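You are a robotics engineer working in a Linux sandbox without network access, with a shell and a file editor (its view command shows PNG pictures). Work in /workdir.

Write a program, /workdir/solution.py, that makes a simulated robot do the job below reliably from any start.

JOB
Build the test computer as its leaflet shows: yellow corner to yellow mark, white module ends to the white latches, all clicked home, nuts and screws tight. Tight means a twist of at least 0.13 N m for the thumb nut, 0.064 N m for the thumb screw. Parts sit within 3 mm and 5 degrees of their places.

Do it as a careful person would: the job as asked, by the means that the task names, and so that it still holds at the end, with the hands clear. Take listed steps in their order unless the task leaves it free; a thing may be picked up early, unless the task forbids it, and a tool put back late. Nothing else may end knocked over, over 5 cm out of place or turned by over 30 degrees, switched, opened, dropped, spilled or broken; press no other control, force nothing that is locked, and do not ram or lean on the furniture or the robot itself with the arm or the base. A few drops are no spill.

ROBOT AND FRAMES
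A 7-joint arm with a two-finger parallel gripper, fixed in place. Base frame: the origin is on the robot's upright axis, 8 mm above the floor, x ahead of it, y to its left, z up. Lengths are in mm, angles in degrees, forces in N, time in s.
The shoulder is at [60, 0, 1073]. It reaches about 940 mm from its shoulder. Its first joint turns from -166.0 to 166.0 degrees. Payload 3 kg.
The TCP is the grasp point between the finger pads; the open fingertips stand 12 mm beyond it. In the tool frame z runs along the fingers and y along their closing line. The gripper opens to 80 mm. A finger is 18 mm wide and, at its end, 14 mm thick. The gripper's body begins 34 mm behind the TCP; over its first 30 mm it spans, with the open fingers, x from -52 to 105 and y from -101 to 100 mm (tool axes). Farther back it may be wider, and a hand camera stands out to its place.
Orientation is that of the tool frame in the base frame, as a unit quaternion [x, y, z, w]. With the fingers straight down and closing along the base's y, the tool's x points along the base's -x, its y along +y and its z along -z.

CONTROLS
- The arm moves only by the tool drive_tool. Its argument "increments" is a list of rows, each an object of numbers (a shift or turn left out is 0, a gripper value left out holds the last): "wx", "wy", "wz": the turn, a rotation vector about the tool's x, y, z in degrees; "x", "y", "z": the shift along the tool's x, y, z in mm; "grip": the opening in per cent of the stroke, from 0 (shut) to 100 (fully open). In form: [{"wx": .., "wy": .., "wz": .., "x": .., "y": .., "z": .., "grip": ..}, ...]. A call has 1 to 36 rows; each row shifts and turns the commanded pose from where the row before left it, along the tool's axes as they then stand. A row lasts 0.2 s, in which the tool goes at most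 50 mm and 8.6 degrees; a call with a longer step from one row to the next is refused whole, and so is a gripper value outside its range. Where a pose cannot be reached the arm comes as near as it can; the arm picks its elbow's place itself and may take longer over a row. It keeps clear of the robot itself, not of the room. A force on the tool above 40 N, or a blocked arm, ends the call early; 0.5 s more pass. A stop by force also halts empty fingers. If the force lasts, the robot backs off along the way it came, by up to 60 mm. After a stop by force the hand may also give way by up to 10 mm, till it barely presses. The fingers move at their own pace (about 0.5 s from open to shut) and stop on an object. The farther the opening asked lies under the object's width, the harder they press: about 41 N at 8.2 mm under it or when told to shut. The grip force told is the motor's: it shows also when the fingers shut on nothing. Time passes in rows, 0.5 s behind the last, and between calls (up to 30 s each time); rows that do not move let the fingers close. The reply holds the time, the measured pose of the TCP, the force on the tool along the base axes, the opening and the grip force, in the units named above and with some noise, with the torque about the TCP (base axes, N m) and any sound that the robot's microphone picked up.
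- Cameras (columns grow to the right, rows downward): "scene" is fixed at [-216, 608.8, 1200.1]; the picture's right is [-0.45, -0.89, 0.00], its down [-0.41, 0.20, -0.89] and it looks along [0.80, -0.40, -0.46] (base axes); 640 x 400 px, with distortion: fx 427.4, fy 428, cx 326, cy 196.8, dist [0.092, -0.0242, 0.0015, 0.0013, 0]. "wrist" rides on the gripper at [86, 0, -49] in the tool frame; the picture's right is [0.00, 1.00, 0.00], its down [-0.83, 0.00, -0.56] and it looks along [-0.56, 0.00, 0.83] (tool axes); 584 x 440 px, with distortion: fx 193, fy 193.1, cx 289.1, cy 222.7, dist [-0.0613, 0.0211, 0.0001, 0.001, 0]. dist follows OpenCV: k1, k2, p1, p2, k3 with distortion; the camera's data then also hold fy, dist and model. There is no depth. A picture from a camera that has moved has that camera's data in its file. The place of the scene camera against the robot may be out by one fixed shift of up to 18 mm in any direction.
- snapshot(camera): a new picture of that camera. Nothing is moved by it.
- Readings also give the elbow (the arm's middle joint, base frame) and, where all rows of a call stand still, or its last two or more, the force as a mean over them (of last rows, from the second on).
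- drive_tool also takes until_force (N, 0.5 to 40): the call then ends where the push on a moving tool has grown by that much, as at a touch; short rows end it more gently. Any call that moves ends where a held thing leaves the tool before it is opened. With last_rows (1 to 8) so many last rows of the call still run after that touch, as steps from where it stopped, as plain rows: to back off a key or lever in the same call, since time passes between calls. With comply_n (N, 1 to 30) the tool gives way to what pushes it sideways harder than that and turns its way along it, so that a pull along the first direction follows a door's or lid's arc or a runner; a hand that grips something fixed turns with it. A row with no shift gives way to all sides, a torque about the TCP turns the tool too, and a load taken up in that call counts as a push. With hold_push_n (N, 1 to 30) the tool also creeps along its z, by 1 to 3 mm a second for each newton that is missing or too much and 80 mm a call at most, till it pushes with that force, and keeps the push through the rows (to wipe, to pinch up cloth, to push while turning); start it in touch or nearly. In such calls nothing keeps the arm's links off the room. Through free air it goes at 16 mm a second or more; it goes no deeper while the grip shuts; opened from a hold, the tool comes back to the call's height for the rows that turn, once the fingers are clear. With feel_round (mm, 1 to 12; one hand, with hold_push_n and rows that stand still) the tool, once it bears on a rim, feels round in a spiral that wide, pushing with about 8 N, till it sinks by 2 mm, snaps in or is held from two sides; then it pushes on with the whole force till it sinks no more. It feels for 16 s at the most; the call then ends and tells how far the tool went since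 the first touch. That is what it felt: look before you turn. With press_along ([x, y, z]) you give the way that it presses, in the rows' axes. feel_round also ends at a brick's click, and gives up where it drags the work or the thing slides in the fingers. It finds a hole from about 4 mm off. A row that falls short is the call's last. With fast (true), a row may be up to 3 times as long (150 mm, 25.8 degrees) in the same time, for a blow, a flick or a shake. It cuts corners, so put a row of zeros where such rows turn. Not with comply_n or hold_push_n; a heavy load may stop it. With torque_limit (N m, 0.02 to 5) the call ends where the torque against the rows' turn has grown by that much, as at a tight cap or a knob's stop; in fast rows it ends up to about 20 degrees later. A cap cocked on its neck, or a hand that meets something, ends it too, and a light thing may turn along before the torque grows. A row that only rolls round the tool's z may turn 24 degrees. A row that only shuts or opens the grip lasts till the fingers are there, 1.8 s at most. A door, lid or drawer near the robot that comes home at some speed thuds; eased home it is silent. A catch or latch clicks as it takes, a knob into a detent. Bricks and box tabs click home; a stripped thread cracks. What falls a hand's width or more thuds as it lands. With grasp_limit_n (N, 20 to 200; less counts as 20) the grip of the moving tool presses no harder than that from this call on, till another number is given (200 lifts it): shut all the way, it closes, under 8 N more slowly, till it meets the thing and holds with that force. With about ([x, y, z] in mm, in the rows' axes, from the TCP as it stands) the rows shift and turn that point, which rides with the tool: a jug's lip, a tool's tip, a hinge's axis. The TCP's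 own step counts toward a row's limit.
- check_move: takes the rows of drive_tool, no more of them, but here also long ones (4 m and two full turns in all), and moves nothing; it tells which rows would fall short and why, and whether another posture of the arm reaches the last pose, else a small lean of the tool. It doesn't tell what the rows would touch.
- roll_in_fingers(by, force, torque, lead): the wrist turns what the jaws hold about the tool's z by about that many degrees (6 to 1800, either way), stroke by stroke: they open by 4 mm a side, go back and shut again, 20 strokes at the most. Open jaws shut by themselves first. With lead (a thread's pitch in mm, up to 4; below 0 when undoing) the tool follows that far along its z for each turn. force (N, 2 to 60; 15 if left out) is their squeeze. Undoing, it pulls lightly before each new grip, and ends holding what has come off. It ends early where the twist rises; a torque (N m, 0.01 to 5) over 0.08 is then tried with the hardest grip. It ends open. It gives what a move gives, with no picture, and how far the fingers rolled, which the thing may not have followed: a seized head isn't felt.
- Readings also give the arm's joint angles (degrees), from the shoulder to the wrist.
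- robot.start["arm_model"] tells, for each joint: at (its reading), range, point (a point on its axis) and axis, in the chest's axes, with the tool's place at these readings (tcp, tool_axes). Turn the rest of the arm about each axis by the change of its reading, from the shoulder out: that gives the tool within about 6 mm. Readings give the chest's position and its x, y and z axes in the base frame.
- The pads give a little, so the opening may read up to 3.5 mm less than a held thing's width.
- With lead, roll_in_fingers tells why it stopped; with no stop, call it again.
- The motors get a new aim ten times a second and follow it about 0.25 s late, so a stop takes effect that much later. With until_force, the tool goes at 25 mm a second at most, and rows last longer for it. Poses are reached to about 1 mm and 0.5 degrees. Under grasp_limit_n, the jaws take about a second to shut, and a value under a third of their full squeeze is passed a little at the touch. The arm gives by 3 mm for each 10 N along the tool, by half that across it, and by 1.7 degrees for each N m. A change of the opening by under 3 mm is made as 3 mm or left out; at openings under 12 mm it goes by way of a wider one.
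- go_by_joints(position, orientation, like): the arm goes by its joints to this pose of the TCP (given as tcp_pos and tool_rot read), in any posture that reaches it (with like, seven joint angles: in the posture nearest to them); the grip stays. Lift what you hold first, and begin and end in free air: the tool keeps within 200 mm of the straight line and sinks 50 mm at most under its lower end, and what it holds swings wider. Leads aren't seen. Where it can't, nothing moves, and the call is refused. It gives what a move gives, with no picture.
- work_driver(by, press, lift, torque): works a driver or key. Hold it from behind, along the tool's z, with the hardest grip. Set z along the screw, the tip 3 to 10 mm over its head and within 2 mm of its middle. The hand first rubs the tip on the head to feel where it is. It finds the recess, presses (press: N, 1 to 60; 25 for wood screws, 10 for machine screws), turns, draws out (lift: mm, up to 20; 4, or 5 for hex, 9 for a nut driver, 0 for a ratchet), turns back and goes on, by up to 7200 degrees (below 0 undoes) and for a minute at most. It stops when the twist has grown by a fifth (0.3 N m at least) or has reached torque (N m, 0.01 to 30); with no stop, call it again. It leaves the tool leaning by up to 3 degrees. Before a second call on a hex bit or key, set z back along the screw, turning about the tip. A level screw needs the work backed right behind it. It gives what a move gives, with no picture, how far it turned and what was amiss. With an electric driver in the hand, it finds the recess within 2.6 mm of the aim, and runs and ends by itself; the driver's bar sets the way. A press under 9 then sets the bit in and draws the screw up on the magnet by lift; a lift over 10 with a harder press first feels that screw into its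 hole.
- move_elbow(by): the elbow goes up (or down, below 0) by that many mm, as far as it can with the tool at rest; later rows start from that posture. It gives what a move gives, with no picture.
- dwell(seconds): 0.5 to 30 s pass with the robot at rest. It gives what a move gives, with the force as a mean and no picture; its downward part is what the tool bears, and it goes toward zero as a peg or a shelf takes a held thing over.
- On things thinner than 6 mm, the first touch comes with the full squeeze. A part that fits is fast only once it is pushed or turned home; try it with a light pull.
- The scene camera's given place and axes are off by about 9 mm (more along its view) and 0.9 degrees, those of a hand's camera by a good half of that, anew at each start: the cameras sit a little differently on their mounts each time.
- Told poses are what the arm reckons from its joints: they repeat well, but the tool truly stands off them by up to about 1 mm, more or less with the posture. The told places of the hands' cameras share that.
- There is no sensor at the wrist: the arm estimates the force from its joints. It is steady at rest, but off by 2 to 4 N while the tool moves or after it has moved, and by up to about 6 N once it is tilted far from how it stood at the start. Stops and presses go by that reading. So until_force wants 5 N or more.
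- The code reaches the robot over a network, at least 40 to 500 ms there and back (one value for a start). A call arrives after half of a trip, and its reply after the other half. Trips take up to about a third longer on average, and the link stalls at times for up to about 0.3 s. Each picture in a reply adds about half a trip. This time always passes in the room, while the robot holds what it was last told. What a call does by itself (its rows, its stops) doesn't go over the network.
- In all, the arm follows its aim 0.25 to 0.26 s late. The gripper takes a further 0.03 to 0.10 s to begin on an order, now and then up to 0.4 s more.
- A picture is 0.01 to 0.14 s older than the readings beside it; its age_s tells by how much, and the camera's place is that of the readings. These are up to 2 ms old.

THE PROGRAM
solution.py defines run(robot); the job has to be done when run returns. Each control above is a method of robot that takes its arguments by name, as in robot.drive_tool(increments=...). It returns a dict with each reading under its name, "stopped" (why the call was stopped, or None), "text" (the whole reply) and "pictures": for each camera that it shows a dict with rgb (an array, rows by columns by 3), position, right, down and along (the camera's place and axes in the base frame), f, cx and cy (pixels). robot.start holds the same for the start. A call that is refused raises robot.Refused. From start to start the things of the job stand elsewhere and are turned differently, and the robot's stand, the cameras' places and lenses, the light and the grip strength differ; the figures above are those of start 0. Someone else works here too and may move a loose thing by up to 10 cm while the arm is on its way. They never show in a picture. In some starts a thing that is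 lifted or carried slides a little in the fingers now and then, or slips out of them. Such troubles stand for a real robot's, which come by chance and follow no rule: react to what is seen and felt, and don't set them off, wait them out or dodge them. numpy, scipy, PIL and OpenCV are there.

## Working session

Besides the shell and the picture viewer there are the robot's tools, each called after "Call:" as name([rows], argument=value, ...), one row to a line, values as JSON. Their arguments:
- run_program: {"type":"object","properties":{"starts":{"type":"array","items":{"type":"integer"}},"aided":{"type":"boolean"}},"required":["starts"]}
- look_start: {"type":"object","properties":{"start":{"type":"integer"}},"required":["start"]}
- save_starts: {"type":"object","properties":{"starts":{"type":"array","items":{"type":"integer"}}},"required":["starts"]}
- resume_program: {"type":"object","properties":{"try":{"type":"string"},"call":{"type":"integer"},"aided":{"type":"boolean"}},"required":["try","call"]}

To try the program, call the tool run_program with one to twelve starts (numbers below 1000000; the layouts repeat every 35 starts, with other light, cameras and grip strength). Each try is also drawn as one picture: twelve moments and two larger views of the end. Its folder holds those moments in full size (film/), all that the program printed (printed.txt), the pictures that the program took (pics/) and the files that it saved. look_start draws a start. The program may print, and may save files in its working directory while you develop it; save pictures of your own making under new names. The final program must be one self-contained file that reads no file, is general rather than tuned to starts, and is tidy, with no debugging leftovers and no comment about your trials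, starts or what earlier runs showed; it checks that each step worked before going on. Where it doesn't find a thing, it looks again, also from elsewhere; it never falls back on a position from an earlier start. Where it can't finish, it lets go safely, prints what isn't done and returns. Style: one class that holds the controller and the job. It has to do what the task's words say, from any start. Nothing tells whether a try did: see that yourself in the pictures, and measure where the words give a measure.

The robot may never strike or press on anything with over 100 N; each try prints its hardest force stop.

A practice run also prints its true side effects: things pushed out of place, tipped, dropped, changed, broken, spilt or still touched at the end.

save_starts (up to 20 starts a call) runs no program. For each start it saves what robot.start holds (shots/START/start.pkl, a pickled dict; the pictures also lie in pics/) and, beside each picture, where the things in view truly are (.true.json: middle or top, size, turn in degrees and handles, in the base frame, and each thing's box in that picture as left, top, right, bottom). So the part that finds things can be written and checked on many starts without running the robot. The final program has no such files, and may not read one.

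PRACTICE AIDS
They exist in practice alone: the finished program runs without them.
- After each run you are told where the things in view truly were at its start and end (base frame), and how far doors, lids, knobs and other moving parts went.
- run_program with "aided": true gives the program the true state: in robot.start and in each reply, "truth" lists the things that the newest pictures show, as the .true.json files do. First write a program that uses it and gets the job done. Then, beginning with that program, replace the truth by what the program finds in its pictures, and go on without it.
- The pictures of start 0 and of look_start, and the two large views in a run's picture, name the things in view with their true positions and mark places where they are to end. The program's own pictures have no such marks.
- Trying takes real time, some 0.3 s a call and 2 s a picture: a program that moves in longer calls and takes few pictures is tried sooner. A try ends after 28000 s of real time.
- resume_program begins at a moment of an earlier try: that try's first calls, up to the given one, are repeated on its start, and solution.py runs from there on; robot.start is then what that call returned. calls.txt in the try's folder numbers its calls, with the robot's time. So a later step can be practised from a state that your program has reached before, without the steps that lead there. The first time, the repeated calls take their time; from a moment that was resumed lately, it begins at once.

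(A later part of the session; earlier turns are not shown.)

```bash
cd /workdir; ls; wc -l src/*.py; ls runs | tail -15
```

```text
bak
dev
pics
runs
shots
solution.py
src
start0
v
   159 src/a_geom.py
   447 src/b_vision.py
   188 src/c_models.py
   157 src/d_finding.py
   173 src/d_grips.py
   228 src/e_arm.py
   305 src/f_sight.py
   150 src/f_think.py
   253 src/g_hand.py
   130 src/h_job.py
     2 src/z_run.py
  2192 total
035_start58
035_start60
035_start62
035_start65
035_start74
036_start46
036_start47
036_start48
036_start50
036_start51
036_start53
036_start54
036_start55
036_start57
036_start59
```

```bash
cd /workdir; cat src/h_job.py; cat src/z_run.py; cat dev/h_base.py 2>/dev/null | head -120; ls dev | head -100
```

```text
    # ------------------------------------------------------------ the job

    def seats(self, kind, place):
        """The poses in which a part fits its place."""
        seat = self.board @ shift(*place)
        if kind == "cooler fan":
            seat = self.base_of(kind).frame @ shift(*np.subtract(place, SINK_SEAT))
        return [seat @ turn(Z, yaw) for yaw in range(0, 360, ENTRIES[kind].symmetry)]

    def burden(self, thing, parts, step):
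        """How hard it is to take a part now and the others after it. What has to be pushed free is best done early."""
        picks = [] if thing.frame is None else self.picks(thing, thing.frame, 5)
        own = min((cost + 150 * (grip.use == MOVE) for cost, grip in picks), default=2400 - 400 * len(parts))
        entry = next(each for each in step if each[0] == thing.kind)
        parts, step = [each for each in parts if each is not thing], [each for each in step if each is not entry]
        frame, thing.frame = thing.frame, self.board @ shift(*entry[1])
        later = min((self.burden(other, parts, step) for other in parts), default=0)
        thing.frame = frame
        return own + 0.9 * later

    def next_move(self, step):
        """Looks at the parts that are due, and plans the next move of the handiest one."""
        places = dict(reversed(step))
        parts = [thing for thing in self.things if thing.kind in places and not thing.fitted]
        parts = sorted(parts, key=lambda thing: self.burden(thing, parts, step) + 20 * thing.mishaps)
        if "cooler fan" in places:
            self.inspect(self.base_of("cooler fan"), self.base_of("cooler fan").frame, 4.5)
        for thing in parts:
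            views, thing.place = self.examine(thing), places[thing.kind]
            move = views and self.plan(thing, self.seats(thing.kind, thing.place))
            if views and thing is parts[0] and not self.picks(thing, thing.frame, 1):
                move = self.plan_shove(thing)
            if move:
                return move, views
        for thing in parts:
            move = thing.frame is not None and self.plan_shove(thing)
            if move:
                return move, []
        raise LookupError(f"the {parts[0].kind} " + ("was not found" if parts[0].frame is None else "cannot be reached"))

    def inspect(self, thing, seat, tolerance):
        """Checks in close pictures that a part sits on its seat."""
        before, views = self.board, self.close_views(carry(seat, thing.shape.middle), thing.shape.size.max())
        self.follow_board(views)
        seat = self.board @ inverse(before) @ seat
        found = max((judge(views, thing.kind, frame, spread(1.5, 2), self.screens(thing), (4, 3, 2, 1.5))
                     for frame in (seat, thing.frame)), key=lambda each: each.merit)
        distance, angle = apart(seat @ shift(*thing.shape.middle), found.frame @ shift(*thing.shape.middle))
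        say("INSPECT", thing.kind, round(found.merit, 2), fmt(inverse(seat) @ found.frame), err(thing, seat))  # DEVX
        thing.frame = pose(seat[:3, :3] if thing.kind != "heat sink" else turn(Z, heading(found.frame[:, 0]))[:3, :3], found.frame[:3, 3])
        if distance > tolerance or angle > 5 or found.merit < 0.1:
            thing.frame = found.frame
            raise RuntimeError(f"the {thing.kind} is not on its seat")

    def carry_out(self, move, views):
        thing = move.thing
        if move.grip is None:
            return self.shove(move)
        say("PLAN", thing.kind, move.grip.use, round(move.cost), fmt(move.grip.tool), "->", fmt(inverse(self.board) @ move.goal))  # DEVX
        self.setbacks.append(thing.frame @ move.grip.tool)
        self.pick(thing, move.grip, views)
        self.see_in_hand([self.snap()])
        self.setbacks.pop()
        if move.final:
            home = self.insert(move.goal)
            self.release(move.grip.opening)
            if not home:
                self.tamp(thing, move.goal)
            if thing.kind in THREADS:
                self.screw_down(thing, THREADS[thing.kind].run)
            self.inspect(thing, move.goal, 4.5 if self.clicked else 2.8)
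            thing.fitted = True
        else:
            self.setbacks.append(move.goal @ move.grip.tool)
            self.put_down(move.goal)
            self.setbacks.pop()
            self.release(move.grip.opening)
            thing.frame = move.goal

    def fit_parts(self, step):
        """Fits the parts of a step, striking off their places; a mishap means another try."""
        last = None
        for _ in range(8 + 8 * len(step)):
            move = None
            try:
                if not step:
                    return self.tighten_all()
                move, views = self.next_move(step)
                self.carry_out(move, views)
                if move.thing.fitted:
                    step.remove((move.thing.kind, move.thing.place))
            except (RuntimeError, self.robot.Refused) as mishap:
                say("MISHAP", mishap, [f.name for f in traceback.extract_tb(mishap.__traceback__)][1:])  # DEVX
                last = mishap
                if move:
                    move.thing.mishaps += 1
                self.free_hand()
            self.glide(self.aim); checkpoint(self, "move done")  # DEVX
        raise LookupError(f"too many tries; last mishap: {last}")

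    def tighten_all(self):
        for thing in self.things:
            if thing.kind in THREADS and thing.fitted and not thing.tight:
                self.screw_down(thing, 1800)
                if not thing.tight:
                    print(f"A {thing.kind} is as tight as the fingers get it, but its twist was not confirmed.")
                    thing.tight = True

    def free_hand(self):
        """Recovers from a mishap, even if that brings another."""
        for _ in range(3):
            with contextlib.suppress(RuntimeError, self.robot.Refused):
                return self.recover()
        if self.held:
            self.release(self.opening + 8)

    def build(self):
        try:
            self.find_board()
            self.calibrate_scene()
            self.views += self.survey()
            self.take_stock(self.views)
            say("STOCK", [(t.kind[:9], round(t.merit, 1)) for t in self.things if t.kind in STOCK and t.merit < 0.9])  # DEVX
            for step in self.todo:
                self.fit_parts(step)
        except (LookupError, RuntimeError, self.robot.Refused) as trouble:
            say("GIVE UP", traceback.format_exc())  # DEVX
            print(f"Not finished ({trouble}). Still to be fitted: {', '.join(kind for step in self.todo for kind, _ in step)}.")
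        with contextlib.suppress(RuntimeError, self.robot.Refused):
            self.find_way(self.home(), None)
def run(robot):
    Builder(robot).build()
import pickle, time, traceback, os, warnings
warnings.simplefilter('ignore', UserWarning)
np.set_printoptions(suppress=True, precision=2, linewidth=200)
def fmt(F):
    return '%s ypr %s' % (np.round(F[:3, 3], 1), np.round(Rotation.from_matrix(F[:3, :3]).as_euler('ZYX', degrees=True), 1))
class Spy:
    """wraps the robot: counts calls, logs them, stores pictures"""
    def __init__(s, robot, n0=0):
        s._r = robot; s.start = robot.start; s.Refused = robot.Refused; s.n = n0; s.log = open('log.txt', 'w'); s.owner = None; s.t0 = time.time(); s.t = 0
        s.truth = robot.start.get('truth')
    def __getattr__(s, name):
        f = getattr(s._r, name)
        def call(**kw):
            s.n += 1
            try: r = f(**kw)
            except s.Refused as e:
                s.log.write('%d %s REFUSED %s\n' % (s.n, name, e)); s.log.flush(); raise
            s.t = r.get('t', s.t)
            k = {a: (b if a != 'increments' else '%d rows grip %s' % (len(b), b[-1].get('grip'))) for a, b in kw.items()}
            skip = ('text', 'pictures', 'truth', 'elbow', 'chest position', 'chest axes', 'tool_rot', 'taken', "joints allow a turn about the tool's z of")
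            s.log.write('%d [%.0f] %s %s -> %s\n' % (s.n, time.time() - s.t0, name, k, {a: b for a, b in r.items() if a not in skip and b is not None})); s.log.flush()
            if name == 'snapshot':
                s.truth = r.get('truth'); o = s.owner
                pic = dict(r['pictures'][kw['camera']]); pic['rgb'] = cv2.imencode('.png', pic['rgb'])[1]
                pickle.dump(dict(n=s.n, cam=kw['camera'], pic=pic, truth=s.truth, opening=o.opening, held=o.held and (o.held.kind, o.held.grip)), open('shots.pkl', 'ab'))
            return r
        return call
def say(*a):
    SPY.log.write('# %d t=%.0f ' % (SPY.n, SPY.t) + ' '.join(str(x) for x in a) + '\n'); SPY.log.flush()
def state(b):
    d = {k: v for k, v in vars(b).items() if k not in ('robot', 'overview', 'covers', 'reading', 'views') and not callable(v)}
    d['things'] = [Record(**{**vars(t), 'shape': None}) for t in b.things]; d['held'] = next((c for c, t in zip(d['things'], b.things) if t is b.held), None)
    d['scene'] = b.scene and Record(eye=b.scene.eye, gains=b.scene.gains)
    d['reading'] = {k: v for k, v in b.reading.items() if k != 'pictures'}
    return d
def checkpoint(b, tag):
    say('CHECKPOINT', tag); pickle.dump(state(b), open('cp_%d.pkl' % SPY.n, 'wb'))
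def begin(robot, cp=None):
    global SPY
    SPY = Spy(robot, int(cp.split('_')[-1]) if cp else 0)
    if cp:
        b = Builder.__new__(Builder); vars(b).update(pickle.load(open('/workdir/runs/%s.pkl' % cp, 'rb'))); b.robot = SPY; b.overview = []; b.covers = {}; b.views = []; b.setbacks = getattr(b, 'setbacks', [])
        for t in b.things: t.shape = SHAPES[t.kind]; t.doubted = False; t.mishaps = getattr(t, 'mishaps', 0)
        if 'tcp_pos' in robot.start: b.note(robot.start)
    else:
        b = Builder(SPY)
    SPY.owner = b
    return b
TN = {'stick in its stand': 'boot stick', 'processor on its stand': 'processor', 'memory module': 'long memory module'}
def err(t, frame=None):
    c = carry(t.frame if frame is None else frame, t.shape.middle)
    T = [x for x in SPY.truth or [] if x['name'] == TN.get(t.kind, t.kind)]
    if not T: return ''
    x = min(T, key=lambda x: norm(c - x['centre']))
    return 'ERR %s yaw %s tilt %s z %s' % (np.round(c - x['centre'], 1), x['yaw'], x['tilt'], x['foot_top_z'])
def get(b, kind, k=0): return [t for t in b.things if t.kind == kind][k]
def rep(b, tag, goal=None):
    r = b.reading; F = b.tool @ b.held.grip if b.held else b.tool
    say(tag, fmt(inverse(b.board if goal is None else goal) @ F), 'F', r.get('mean force', r['force']), 'T', r['ft_torque'], 'op', r['opening'], {k: v for k, v in r.items() if k not in ('t', 'tcp_pos', 'tool_rot', 'force', 'mean force', 'ft_torque', 'opening', 'grip_force', 'joint angles', 'elbow', 'chest position', 'chest axes', 'text', 'pictures', 'truth', 'stops so far', "joints allow a turn about the tool's z of") and v is not None and not k.startswith('stopped ')})
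def slid(tool, f, t):
    s = step_of(inverse(tool) @ f @ inverse(t.grip)); return '%.1f %.1f %.1fd' % (s[0], s[2], np.degrees(s[4]))
F.sh
L.py
P.py
ba.py
board.pkl
build.py
built.py
carries.pkl
cv.py
d.py
e1.py
e2.py
e3.py
e4.py
ed.py
f1.py
f2.py
f3.py
f4.py
f5.py
h_base.py
h_drop.py
h_full.py
h_resume.py
h_stock.py
h_survey.py
h_x1.py
h_x2.py
h_x3.py
h_x4.py
h_x5.py
h_x6.py
ih.py
lg.sh
m.py
r1.py
r2.py
r3.py
refine.py
s2.pkl
s4.pkl
sh.py
sh2.py
stock
t1.py
t10.py
t11.py
t12.py
t13.py
t14.py
t15.py
t16.py
t17.py
t18.py
t19.py
t2.py
t20.py
t21.py
t22.py
t23.py
t3.py
t30.py
t31.py
t32.py
t33.py
t34.py
t35.py
t4.py
t40.py
t41.py
t42.py
t43.py
t44.py
t45.pkl
t45.py
t46.py
t47.py
t48.py
t49.py
t5.py
t50.py
t6.py
t7.py
t8.py
u.py
x0.py
```

```bash
cd /workdir; cat src/g_hand.py; cat dev/h_drop.py; cat dev/L.py
```

```text
    # ------------------------------------------------------------ handling

    def set_jaws(self, opening):
        self.drive([self.aim] * 3, opening, grasp_limit_n=200)

    def pick(self, thing, grip, views):
        """Takes a thing in a grip, after a last look from just before it."""
        self.travel(thing.frame @ grip.tool @ shift(z=-HOVER), grip.opening)
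        view, screens = self.snap(), self.screens(thing)
        if unit(view.eye[:3, 3] - (thing.frame @ grip.tool)[:3, 3])[2] > 0.3:
            last = judge([view], thing.kind, thing.frame, spread(2, 2), screens, (6, 3, 2))
            say("hover", thing.kind, round(last.merit, 2), round(thing.merit, 2), np.round(step_of(inverse(thing.frame) @ last.frame)[:3], 1), err(thing))  # DEVX
            thing.doubted = last.merit < 0.35 and not thing.doubted
            if thing.doubted:
                raise RuntimeError(f"the {thing.kind} is not where it was")
            thing.frame = judge([view] * 2 + views, thing.kind, thing.frame, leeway(thing.kind) / 4, screens, (3, 2, 1.5)).frame
        tool = thing.frame @ grip.tool
        tool = shift(z=max(0, -0.3 - self.off_bench(carry(tool, outline(hand_shape(grip.opening)))))) @ tool
        self.approach(tool)
        self.set_jaws(0)
        say("closed", self.opening, "want", round(grip.width, 1), self.reading["grip_force"], self.reading["force"])  # DEVX
        if not max(SHUT, (grip.width if grip.use == FIT else 0.55 * grip.width) - 4.5) < self.opening < grip.width + 3:
            self.set_jaws(grip.opening)
            raise RuntimeError(f"the {thing.kind} was not gripped")
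        thing.grip, thing.width, thing.down, self.held = inverse(grip.tool), self.opening, -tool[2, :3], thing
        thing.grip[[0, 2], 3] += (inverse(self.tool) @ thing.frame @ grip.tool)[[0, 2], 3]
        thing.taken = thing.grip
        self.glide(shift(z=25) @ self.aim, stride=6, rest=0, until_force=max(ENTRIES[thing.kind].push, 16))
        self.glide(shift(z=35) @ self.aim, stride=15)

    def see_in_hand(self, views, pressed=False):
        """Finds how the held thing sits in the fingers. It may have slid; a card, or what was pressed, may have swung."""
        thing, tool, ray = self.held, views[0].tool, unit(self.mount[:3, 3])
        expected = tool @ thing.taken
        frame, score = fit_shape(views, thing.shape, expected, spread(0.6, (0.3, 0.8, 0.1)), anchor=tool, reaches=(4, 2.5, 1.5))
        down = min((unit(way * (1, 0, 1) + 0.1 * Z) for way in (thing.down, -tool[2, :3])), key=lambda way: abs(way @ ray))
        slides = (0, 3, 6, -3) if abs(down @ ray) < 0.85 else (0,)
        swings = (0, -6, 6) if pressed or thing.kind in CARD_SLOTS else (0,)
        anchor = tool @ pose(axes_from(down, np.cross(Y, down)))
        loose = spread((0.6, 0.6, len(slides)), (0.3, max(*swings, 0.8), 0.1))
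        guesses = [anchor @ shift(z=slide) @ turn(Y, swing) @ inverse(anchor) @ expected for slide in slides for swing in swings]
        other, better = max((fit_shape(views, thing.shape, guess, loose, anchor, (5, 3, 2, 1.5), expected=expected)
                             for guess in guesses), key=lambda fit: fit[1])
        moved = better > (1.05 if pressed else 1.15) * (score + 0.02) and len(slides) > 1
        say("in hand", thing.kind, self.opening, moved, [(float(round(s, 2)), slid(tool, f, thing)) for f, s in ((frame, score), (other, better))], err(thing, other if moved else frame), "was", err(thing, tool @ thing.grip)[:22])  # DEVX
        thing.grip = inverse(tool) @ (other if moved else frame)
        thing.taken = thing.grip if moved else thing.taken

    def sight(self, seat, pressed=False):
        """Looks at the held thing and at what takes it; returns the seat as the camera sees it from here."""
        view, base = self.snap(), self.base_of(self.held.kind)
        self.see_in_hand([view, self.snap("scene")] if self.scene and ENTRIES[self.held.kind].half else [view], pressed)
        frame, score = fit_shape([view], base.shape, base.frame, spread((1.0, 1.0, 0.4), (0.1, 0.1, 0.2)),
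                                 anchor=shift(*seat[:3, 3]), reaches=(3, 2, 1.5),
                                 screens=self.screens(base) + [screen(self.held.shape, view.tool @ self.held.grip)])
        say("base", round(score, 2), np.round((inverse(seat) @ frame @ inverse(base.frame) @ seat)[:3, 3], 2))  # DEVX
        return frame @ inverse(base.frame) @ seat

    def base_of(self, kind):
        return next(thing for thing in self.things if thing.kind == ("heat sink" if kind == "cooler fan" else "board"))

    def lead(self, *frames, stride=2.0):
        """Leads the held thing slowly through poses, in or near touch; returns the force on it."""
        tools = [frame @ inverse(self.held.grip) for frame in frames]
        return self.creep(subdivide([self.aim, *tools], stride, 1.0))

    def creep(self, tools):
        self.drive(tools + tools[-1:] * 2)
        return np.subtract(self.reading["force"], self.unloaded)

    def weigh(self):
        self.drive([self.aim] * 2)
        self.unloaded = np.array(self.reading["mean force"])

    def height_over(self, goal):
        return (self.tool @ self.held.grip - goal)[2, 3]

    def press(self, force, most):
        """Pushes straight down by so many mm at most, till the force is reached or something clicks.

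        The hand gives way sideward, and wiggles under a firm push so that nothing stays caught on a chamfer.
        """
        load, start = np.subtract(self.reading["force"], self.unloaded), self.tool[:3, 3]
        for _ in range(16):
            gone = start - self.tool[:3, 3]
            if load[2] > (min(force, 24) if self.clicked else force) - 1 or gone[2] > most or norm(gone[:2]) > 4.5:
                break
            goal = shift(*load[:2] / 3.5, -np.clip((force - load[2]) / 2.6, 1, 3 if load[2] < 9 else 2.2)) @ self.aim
            load = self.creep([goal @ shift(y=side) for side in ((0, 0) if load[2] < 9 else (1.5, 1.5, -1.5, -1.5, 0))])
            rep(self, "press", self.dbg)  # DEVX

    def ease_off(self):
        self.creep(subdivide([self.aim, pose(self.aim[:3, :3], self.tool[:3, 3])], 5))

    def slot_in(self, goal, entry):
        """Sets a long edge into its slot: one end first, against the slot's end, then the other."""
        def tipped(along, height, rise):
            return (goal @ shift(0, along - entry.half, entry.mouth + height)
                    @ turn(X, np.degrees(rise / entry.half / 2)) @ shift(y=entry.half))

        self.lead(tipped(1.6, 2, 5), tipped(1.6, -2.6, 5))
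        self.lead(tipped(-2.4, -2.6, 5), stride=1)
        rep(self, "end back", goal)  # DEVX
        self.lead(tipped(-2.4, -2.6, 0), tipped(-1.2, -4.5, 0), stride=1)
        rep(self, "level", goal)  # DEVX
        return True

    def touch(self, goal, start, lowest):
        """Lowers the held part from a height over a pose till it bears on something; returns its height there."""
        now, height = self.aim @ self.held.grip, start - 4
        self.lead(shift(z=max(0, start + (goal - now)[2, 3])) @ now, *[shift(z=start) @ goal] * 2, shift(z=height) @ goal)
        while self.height_over(goal) < height + 1.5 and height > lowest - 1.5:
            height -= 1.5 if self.height_over(goal) > height + 0.6 else 2.5
            self.lead(shift(z=height) @ goal)
        rep(self, "touch", self.dbg)  # DEVX
        return self.height_over(goal)

    def peg_in(self, goal, entry):
        """Sets a part on its seat, trying round about till it sinks in; tells whether it is worth a push."""
        closing = unit((inverse(goal) @ self.aim)[:3, 1] * (1, 1, 0))
        rim, depth, heights = entry.mouth, entry.mouth - entry.stop, {}

        def probe(place):
            return self.touch(goal @ shift(*np.dot(place, [np.cross(closing, Z), closing])), rim + 3, rim - depth - 3)

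        if entry.rim:
            felt = probe((0, entry.rim))
            rim = felt if felt > rim - 4 else rim
        for _ in range(entry.tries):
            lower = [place for place, height in heights.items() if entry.sunk / 2 < rim - height <= entry.sunk]
            place = min((place for place in itertools.product(range(-6, 7), range(-2, 3)) if place not in heights),
                        key=lambda place: norm((place - np.mean(lower or [(0, 0)], 0)) * (1 if lower else 0.45, 1)))
            heights[place] = height = probe(place)
            if entry.sunk < rim - height < depth + 3:
                return True
            if height > rim + 0.7:
                rim, heights = height, {place: height}
        if entry.push > 10:
            probe(min(heights, key=heights.get))
        return entry.push > 10

    def insert(self, seat):
        """Brings the held part to its seat and pushes it home; tells whether it clicked, if it should."""
        entry = ENTRIES[self.held.kind]
        ahead = shift(0, -3 * bool(entry.half), entry.mouth + 7)
        self.travel(seat @ shift(0, ahead[1, 3], entry.high) @ inverse(self.held.grip))
        for attempt, (x, y) in enumerate(((0, 0), (0, -1), (0.8, 0.8), (-0.8, 0), (0, 2))[:5 if entry.half else 3]):
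            self.settle(self.sight(seat, attempt > 0) @ ahead @ inverse(self.held.grip), stride=10, until_force=12)
            self.weigh()
            checkpoint(self, "over " + self.held.kind)  # DEVX
            goal, self.clicked = self.sight(seat), False
            self.dbg = goal  # DEVX
            if self.slot_in(goal @ shift(x, y), entry) if entry.half else self.peg_in(goal, entry):
                self.press(entry.push, entry.mouth + 2)
                self.ease_off()
                rep(self, "eased", goal)  # DEVX
                if self.clicked or entry.push < 10:
                    return True
                if attempt and self.height_over(goal) < 2.5 and norm((self.tool @ self.held.grip - goal)[:2, 3]) < 3:
                    return False
            self.lead(goal @ ahead @ shift(y=-ahead[1, 3], z=4), stride=3)
        raise RuntimeError(f"the {self.held.kind} did not go home")

    def tamp(self, thing, seat):
        """Presses a part that slides in the fingers home with their tips."""
        tools = [seat @ shift(z=thing.shape.high[0, 2] + TIP + 9) @ turn(Z, yaw) @ DOWNWARD @ shift(y=5) for yaw in (90, 270)]
        tool = next(filter(self.posture, tools), tools[0])
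        self.travel(shift(z=HOVER) @ tool, 0)
        self.approach(tool)
        self.weigh()
        self.press(36, 11)
        self.ease_off()
        self.glide(shift(z=HOVER) @ tool, stride=10)
        if not self.clicked:
            raise RuntimeError(f"the {thing.kind} did not click")

    def put_down(self, goal):
        """Lays the held thing down; to the bench's edge it comes from over the bench."""
        tool = shift(z=40) @ goal @ inverse(self.held.grip)
        inland = shift(*self.edge[:3, 1] * max(0, 80 - (inverse(self.edge) @ goal)[1, 3])) @ tool
        self.travel(inland if self.reachable(inland) and self.free(inland, self.opening) > 12 else tool)
        self.see_in_hand([self.snap()])
        self.glide(*(shift(z=height) @ goal @ inverse(self.held.grip) for height in (30, 8)), stride=10, until_force=12)
        self.dbg = goal  # DEVX
        self.touch(goal, 7, -2)
        self.ease_off()

    def release(self, opening):
        """Lets go, opening the jaws no wider than there is room for, and draws back."""
        if self.clearance(self.aim, opening, 2.0) < min(1.5, self.clearance(self.aim, self.opening, 2.0) - 0.5):
            opening = self.opening + SLACK + 0.6
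        thing, self.held = self.held, None
        thing.frame, thing.askew = self.tool @ thing.grip, True
        self.set_jaws(opening)
        self.glide(self.aim @ shift(z=-HOVER), stride=10)

    def shove(self, move):
        say("SHOVE", move.thing.kind, round(move.cost), np.round(move.push @ self.board[:3, :2]), round(move.opening), fmt(inverse(self.board) @ move.tool))  # DEVX
        self.setbacks.append(move.tool)
        self.travel(move.tool @ shift(z=-HOVER), move.opening)
        self.approach(move.tool)
        move.thing.frame = shift(*0.8 * move.push) @ move.thing.frame
        self.glide(shift(*move.push) @ move.tool, stride=5, until_force=12)
        self.glide(shift(*-2 * unit(move.push)) @ self.aim @ shift(z=-HOVER), stride=8)

    def screw_down(self, thing, degrees):
        """Runs a nut or screw down between the fingers, by so many degrees or till it is tight."""
        thread = THREADS[thing.kind]
        over = self.board @ shift(*thing.place) @ shift(z=thread.height)
        tools = [over @ turn(Z, yaw + 28) @ DOWNWARD for yaw in (90, 270)]
        tool = next(each for each in tools if self.posture(each) and self.posture(each @ turn(Z, 60)))
        self.travel(tool @ shift(z=-HOVER), thread.opening)
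        self.approach(tool)
        checkpoint(self, "round " + thing.kind)  # DEVX

        def roll(stroke, twist):
            self.glide(tool, opening=thread.opening, rest=0)
            reply = self.note(self.robot.roll_in_fingers(by=stroke, force=15, lead=0.8, torque=twist))
            self.lose_aim()
            if reply["stopped"] or reply.get("strokes") != 1: rep(self, "rolled %s" % twist, over)  # DEVX
            return "torque asked for" in str(reply["stopped"])

        thing.tight = any(roll(thread.stroke, thread.twists[0]) for _ in range(degrees // thread.stroke))
        if thing.tight:
            any(roll(56, thread.twists[1]) for _ in range(2))
        self.glide(self.aim @ shift(z=-HOVER), stride=10)

    def recover(self):
        """Frees the hand after a mishap: what it still holds is laid on the open bench."""
        thing = self.held
        if thing:
            thing.frame, thing.askew, thing.width = self.tool @ thing.grip, True, 0.0
        if thing and self.opening > SHUT:
            self.glide(shift(z=40) @ self.aim, stride=8)
            self.lay_down(thing)
        elif thing:
            self.held = None
            thing.frame[2, 3] += self.bench + 5 - carry(thing.frame, outline(thing.shape))[:, 2].min()
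        if self.clearance(self.aim, self.opening) < 15:
            self.glide(self.aim @ shift(z=-HOVER), stride=10)

    def lay_down(self, thing):
        """Lowers a thing onto the open bench by feel, however it hangs in the fingers."""
        for place in self.open_places(thing, 8):
            tool = turn(Z, heading(place - self.shoulder) - heading(self.aim[:3, 3] - self.shoulder)) @ self.aim
            tool[:3, 3] = place
            tool = shift(z=self.bench + 1 - self.lowest(tool, 80)) @ tool
            if self.reachable(tool) and self.room(hand_shape(80), tool, 10.0) > 5:
                break
        self.travel(shift(z=CRUISE) @ tool)
        with contextlib.suppress(RuntimeError):
            self.glide(tool, stride=5, until_force=6)
        self.release(min(self.opening + 20, 80))
P_DROP = 0.4
def run(robot):
    b = begin(robot); rng = np.random.default_rng(int(robot.start['pictures']['wrist']['rgb'].sum()) % 99991)
    real_drive, real_travel, real_fit = b.drive, b.travel, b.fit_parts
    st = Record(armed=False, failed=[])
    def travel(goal, opening=None):
        t = b.held
        if t and not getattr(t, 'dropped', 0):
            t.dropped = 1; st.armed = rng.random() < P_DROP * {'memory module': 0.6, 'thumb screw': 0.8}.get(t.kind, 1.1)
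        try: real_travel(goal, opening)
        finally: st.armed = False
    def drive(poses, opening=None, **o):
        if not st.armed: return real_drive(poses, opening, **o)
        st.armed = False; rows, _ = b.rows_for(poses[:36]); k = int(rng.uniform(0, max(1, len(rows) - 4))); rows = rows[:k + 3]
        rows[k]['grip'] = min(100, (b.opening + 7) / 0.8)
        b.note(b.robot.drive_tool(increments=rows)); b.note(b.robot.drive_tool(increments=[{'grip': 0}] * 3)); b.lose_aim()
        raise RuntimeError('TEST DROP')
    def fit_parts(step):
        try: real_fit(step)
        except LookupError as e:
            say('FAILED', e); print('FAILED', e)
            if step and step[0][0] in ('processor', 'heat sink'): b.todo[1][:] = b.todo[2][:] = b.todo[3][:] = []
    b.drive, b.travel, b.fit_parts = drive, travel, fit_parts
    try: b.build()
    except Exception: say('CRASH', traceback.format_exc()); print(traceback.format_exc())
    say('END', b.todo)
#!/usr/bin/env python3
"""L.py RUN [from [to]] : one line per move"""
import sys,re
run=sys.argv[1]; lo=int(sys.argv[2]) if len(sys.argv)>2 else 0; hi=int(sys.argv[3]) if len(sys.argv)>3 else 1e9
kind=sys.argv[4] if len(sys.argv)>4 else ''
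SH={'thumb screw':'screw','thumb nut':'nut','memory module':'mod','heat sink':'sink','cooler fan':'fan','graphics card':'gfx','sound card':'snd','network card':'net','processor':'cpu','boot stick':'stick'}
def nums(s): return [float(x) for x in re.findall(r'-?\d+\.?\d*',s)]
def V(s,n=3,f='%.0f'): return ','.join(f%x for x in nums(s)[:n])
line=[];pegs=0;last=None;rep=0
def flush():
    global line,last,rep
    s=' '.join(line); line=[]
    if s and kind in s:
        key=re.sub(r'[-\d.,]+','',s)
        rep=rep+1 if key==last and '!' in s else 0; last=key
        if rep<2: print(s)
for l in open(f'/workdir/runs/{run}/log.txt'):
    if l[0]!='#':
        m=re.search(r"'heard': '([^']*)'",l)
        if m and l.split()[0].isdigit() and lo<=int(l.split()[0])<=hi: line.append('<'+m.group(1)+'>')
        continue
    l=l.replace('np.float64','')
    _,n,t,rest=l.strip().split(' ',3); n=int(n)
    if not lo<=n<=hi: continue
    for a,b in SH.items(): rest=rest.replace(a,b)
    w=rest.split(); B=re.findall(r'\[[^\]]*\]',rest)
    if w[0]=='close': line.append(f'{n}:{w[1]}{w[2] if w[2][0].isdigit() else ""}@{V(B[0]) if B else None}')
    elif w[0]=='PLAN': line.append(f'{w[2].upper()}{w[3]}({V(B[0])};{V(B[1])})->{V(B[2],2)}')
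    elif w[0]=='hover': line.append(f'h{w[2]}')
    elif w[0]=='closed': line.append(f'c{w[1]}/{w[3]}')
    elif w[0]=='in':
        e=re.search(r'ERR (\[[^\]]*\])',rest); e=nums(e.group(1)) if e else [0]
        if 'True' in rest or max(map(abs,e))>1.6: line.append(f'{n}:'+('SLID' if 'True' in rest else 'ERR')+','.join('%.1f'%x for x in e))
    elif w[0] in('peg','touch'): pegs+=1
    elif w[0]=='eased': line.append(f'{n}:p{pegs}e({V(B[0],3,"%.1f")})'); pegs=0
    elif w[0]=='INSPECT': line.append(f'I{w[2]}({V(B[0],3,"%.1f")})'+(f'z{-nums(B[2])[2]:.1f}' if len(B)>2 else ''))
    elif w[0]=='rolled': line.append('T' if 'asked for' in rest else ('r' if "'stopped'" not in rest else 'R:'+rest.split("'stopped': ")[1][:50]))
    elif w[0]=='MISHAP': line.append(f'{n}:! '+re.sub(r'; the commanded[^\[]*|stopped in |\'|carry_out, ','',rest[7:].replace("'",'')))
    elif w[0]=='CHECKPOINT':
        if 'done' in rest: pegs=0; line.append(f'cp{n}'); flush()
    elif w[0] in('base','press','end','level'): pass
    else: line.append(f'{n}:'+re.sub(r' +',' ',rest)[:110])
flush()
```

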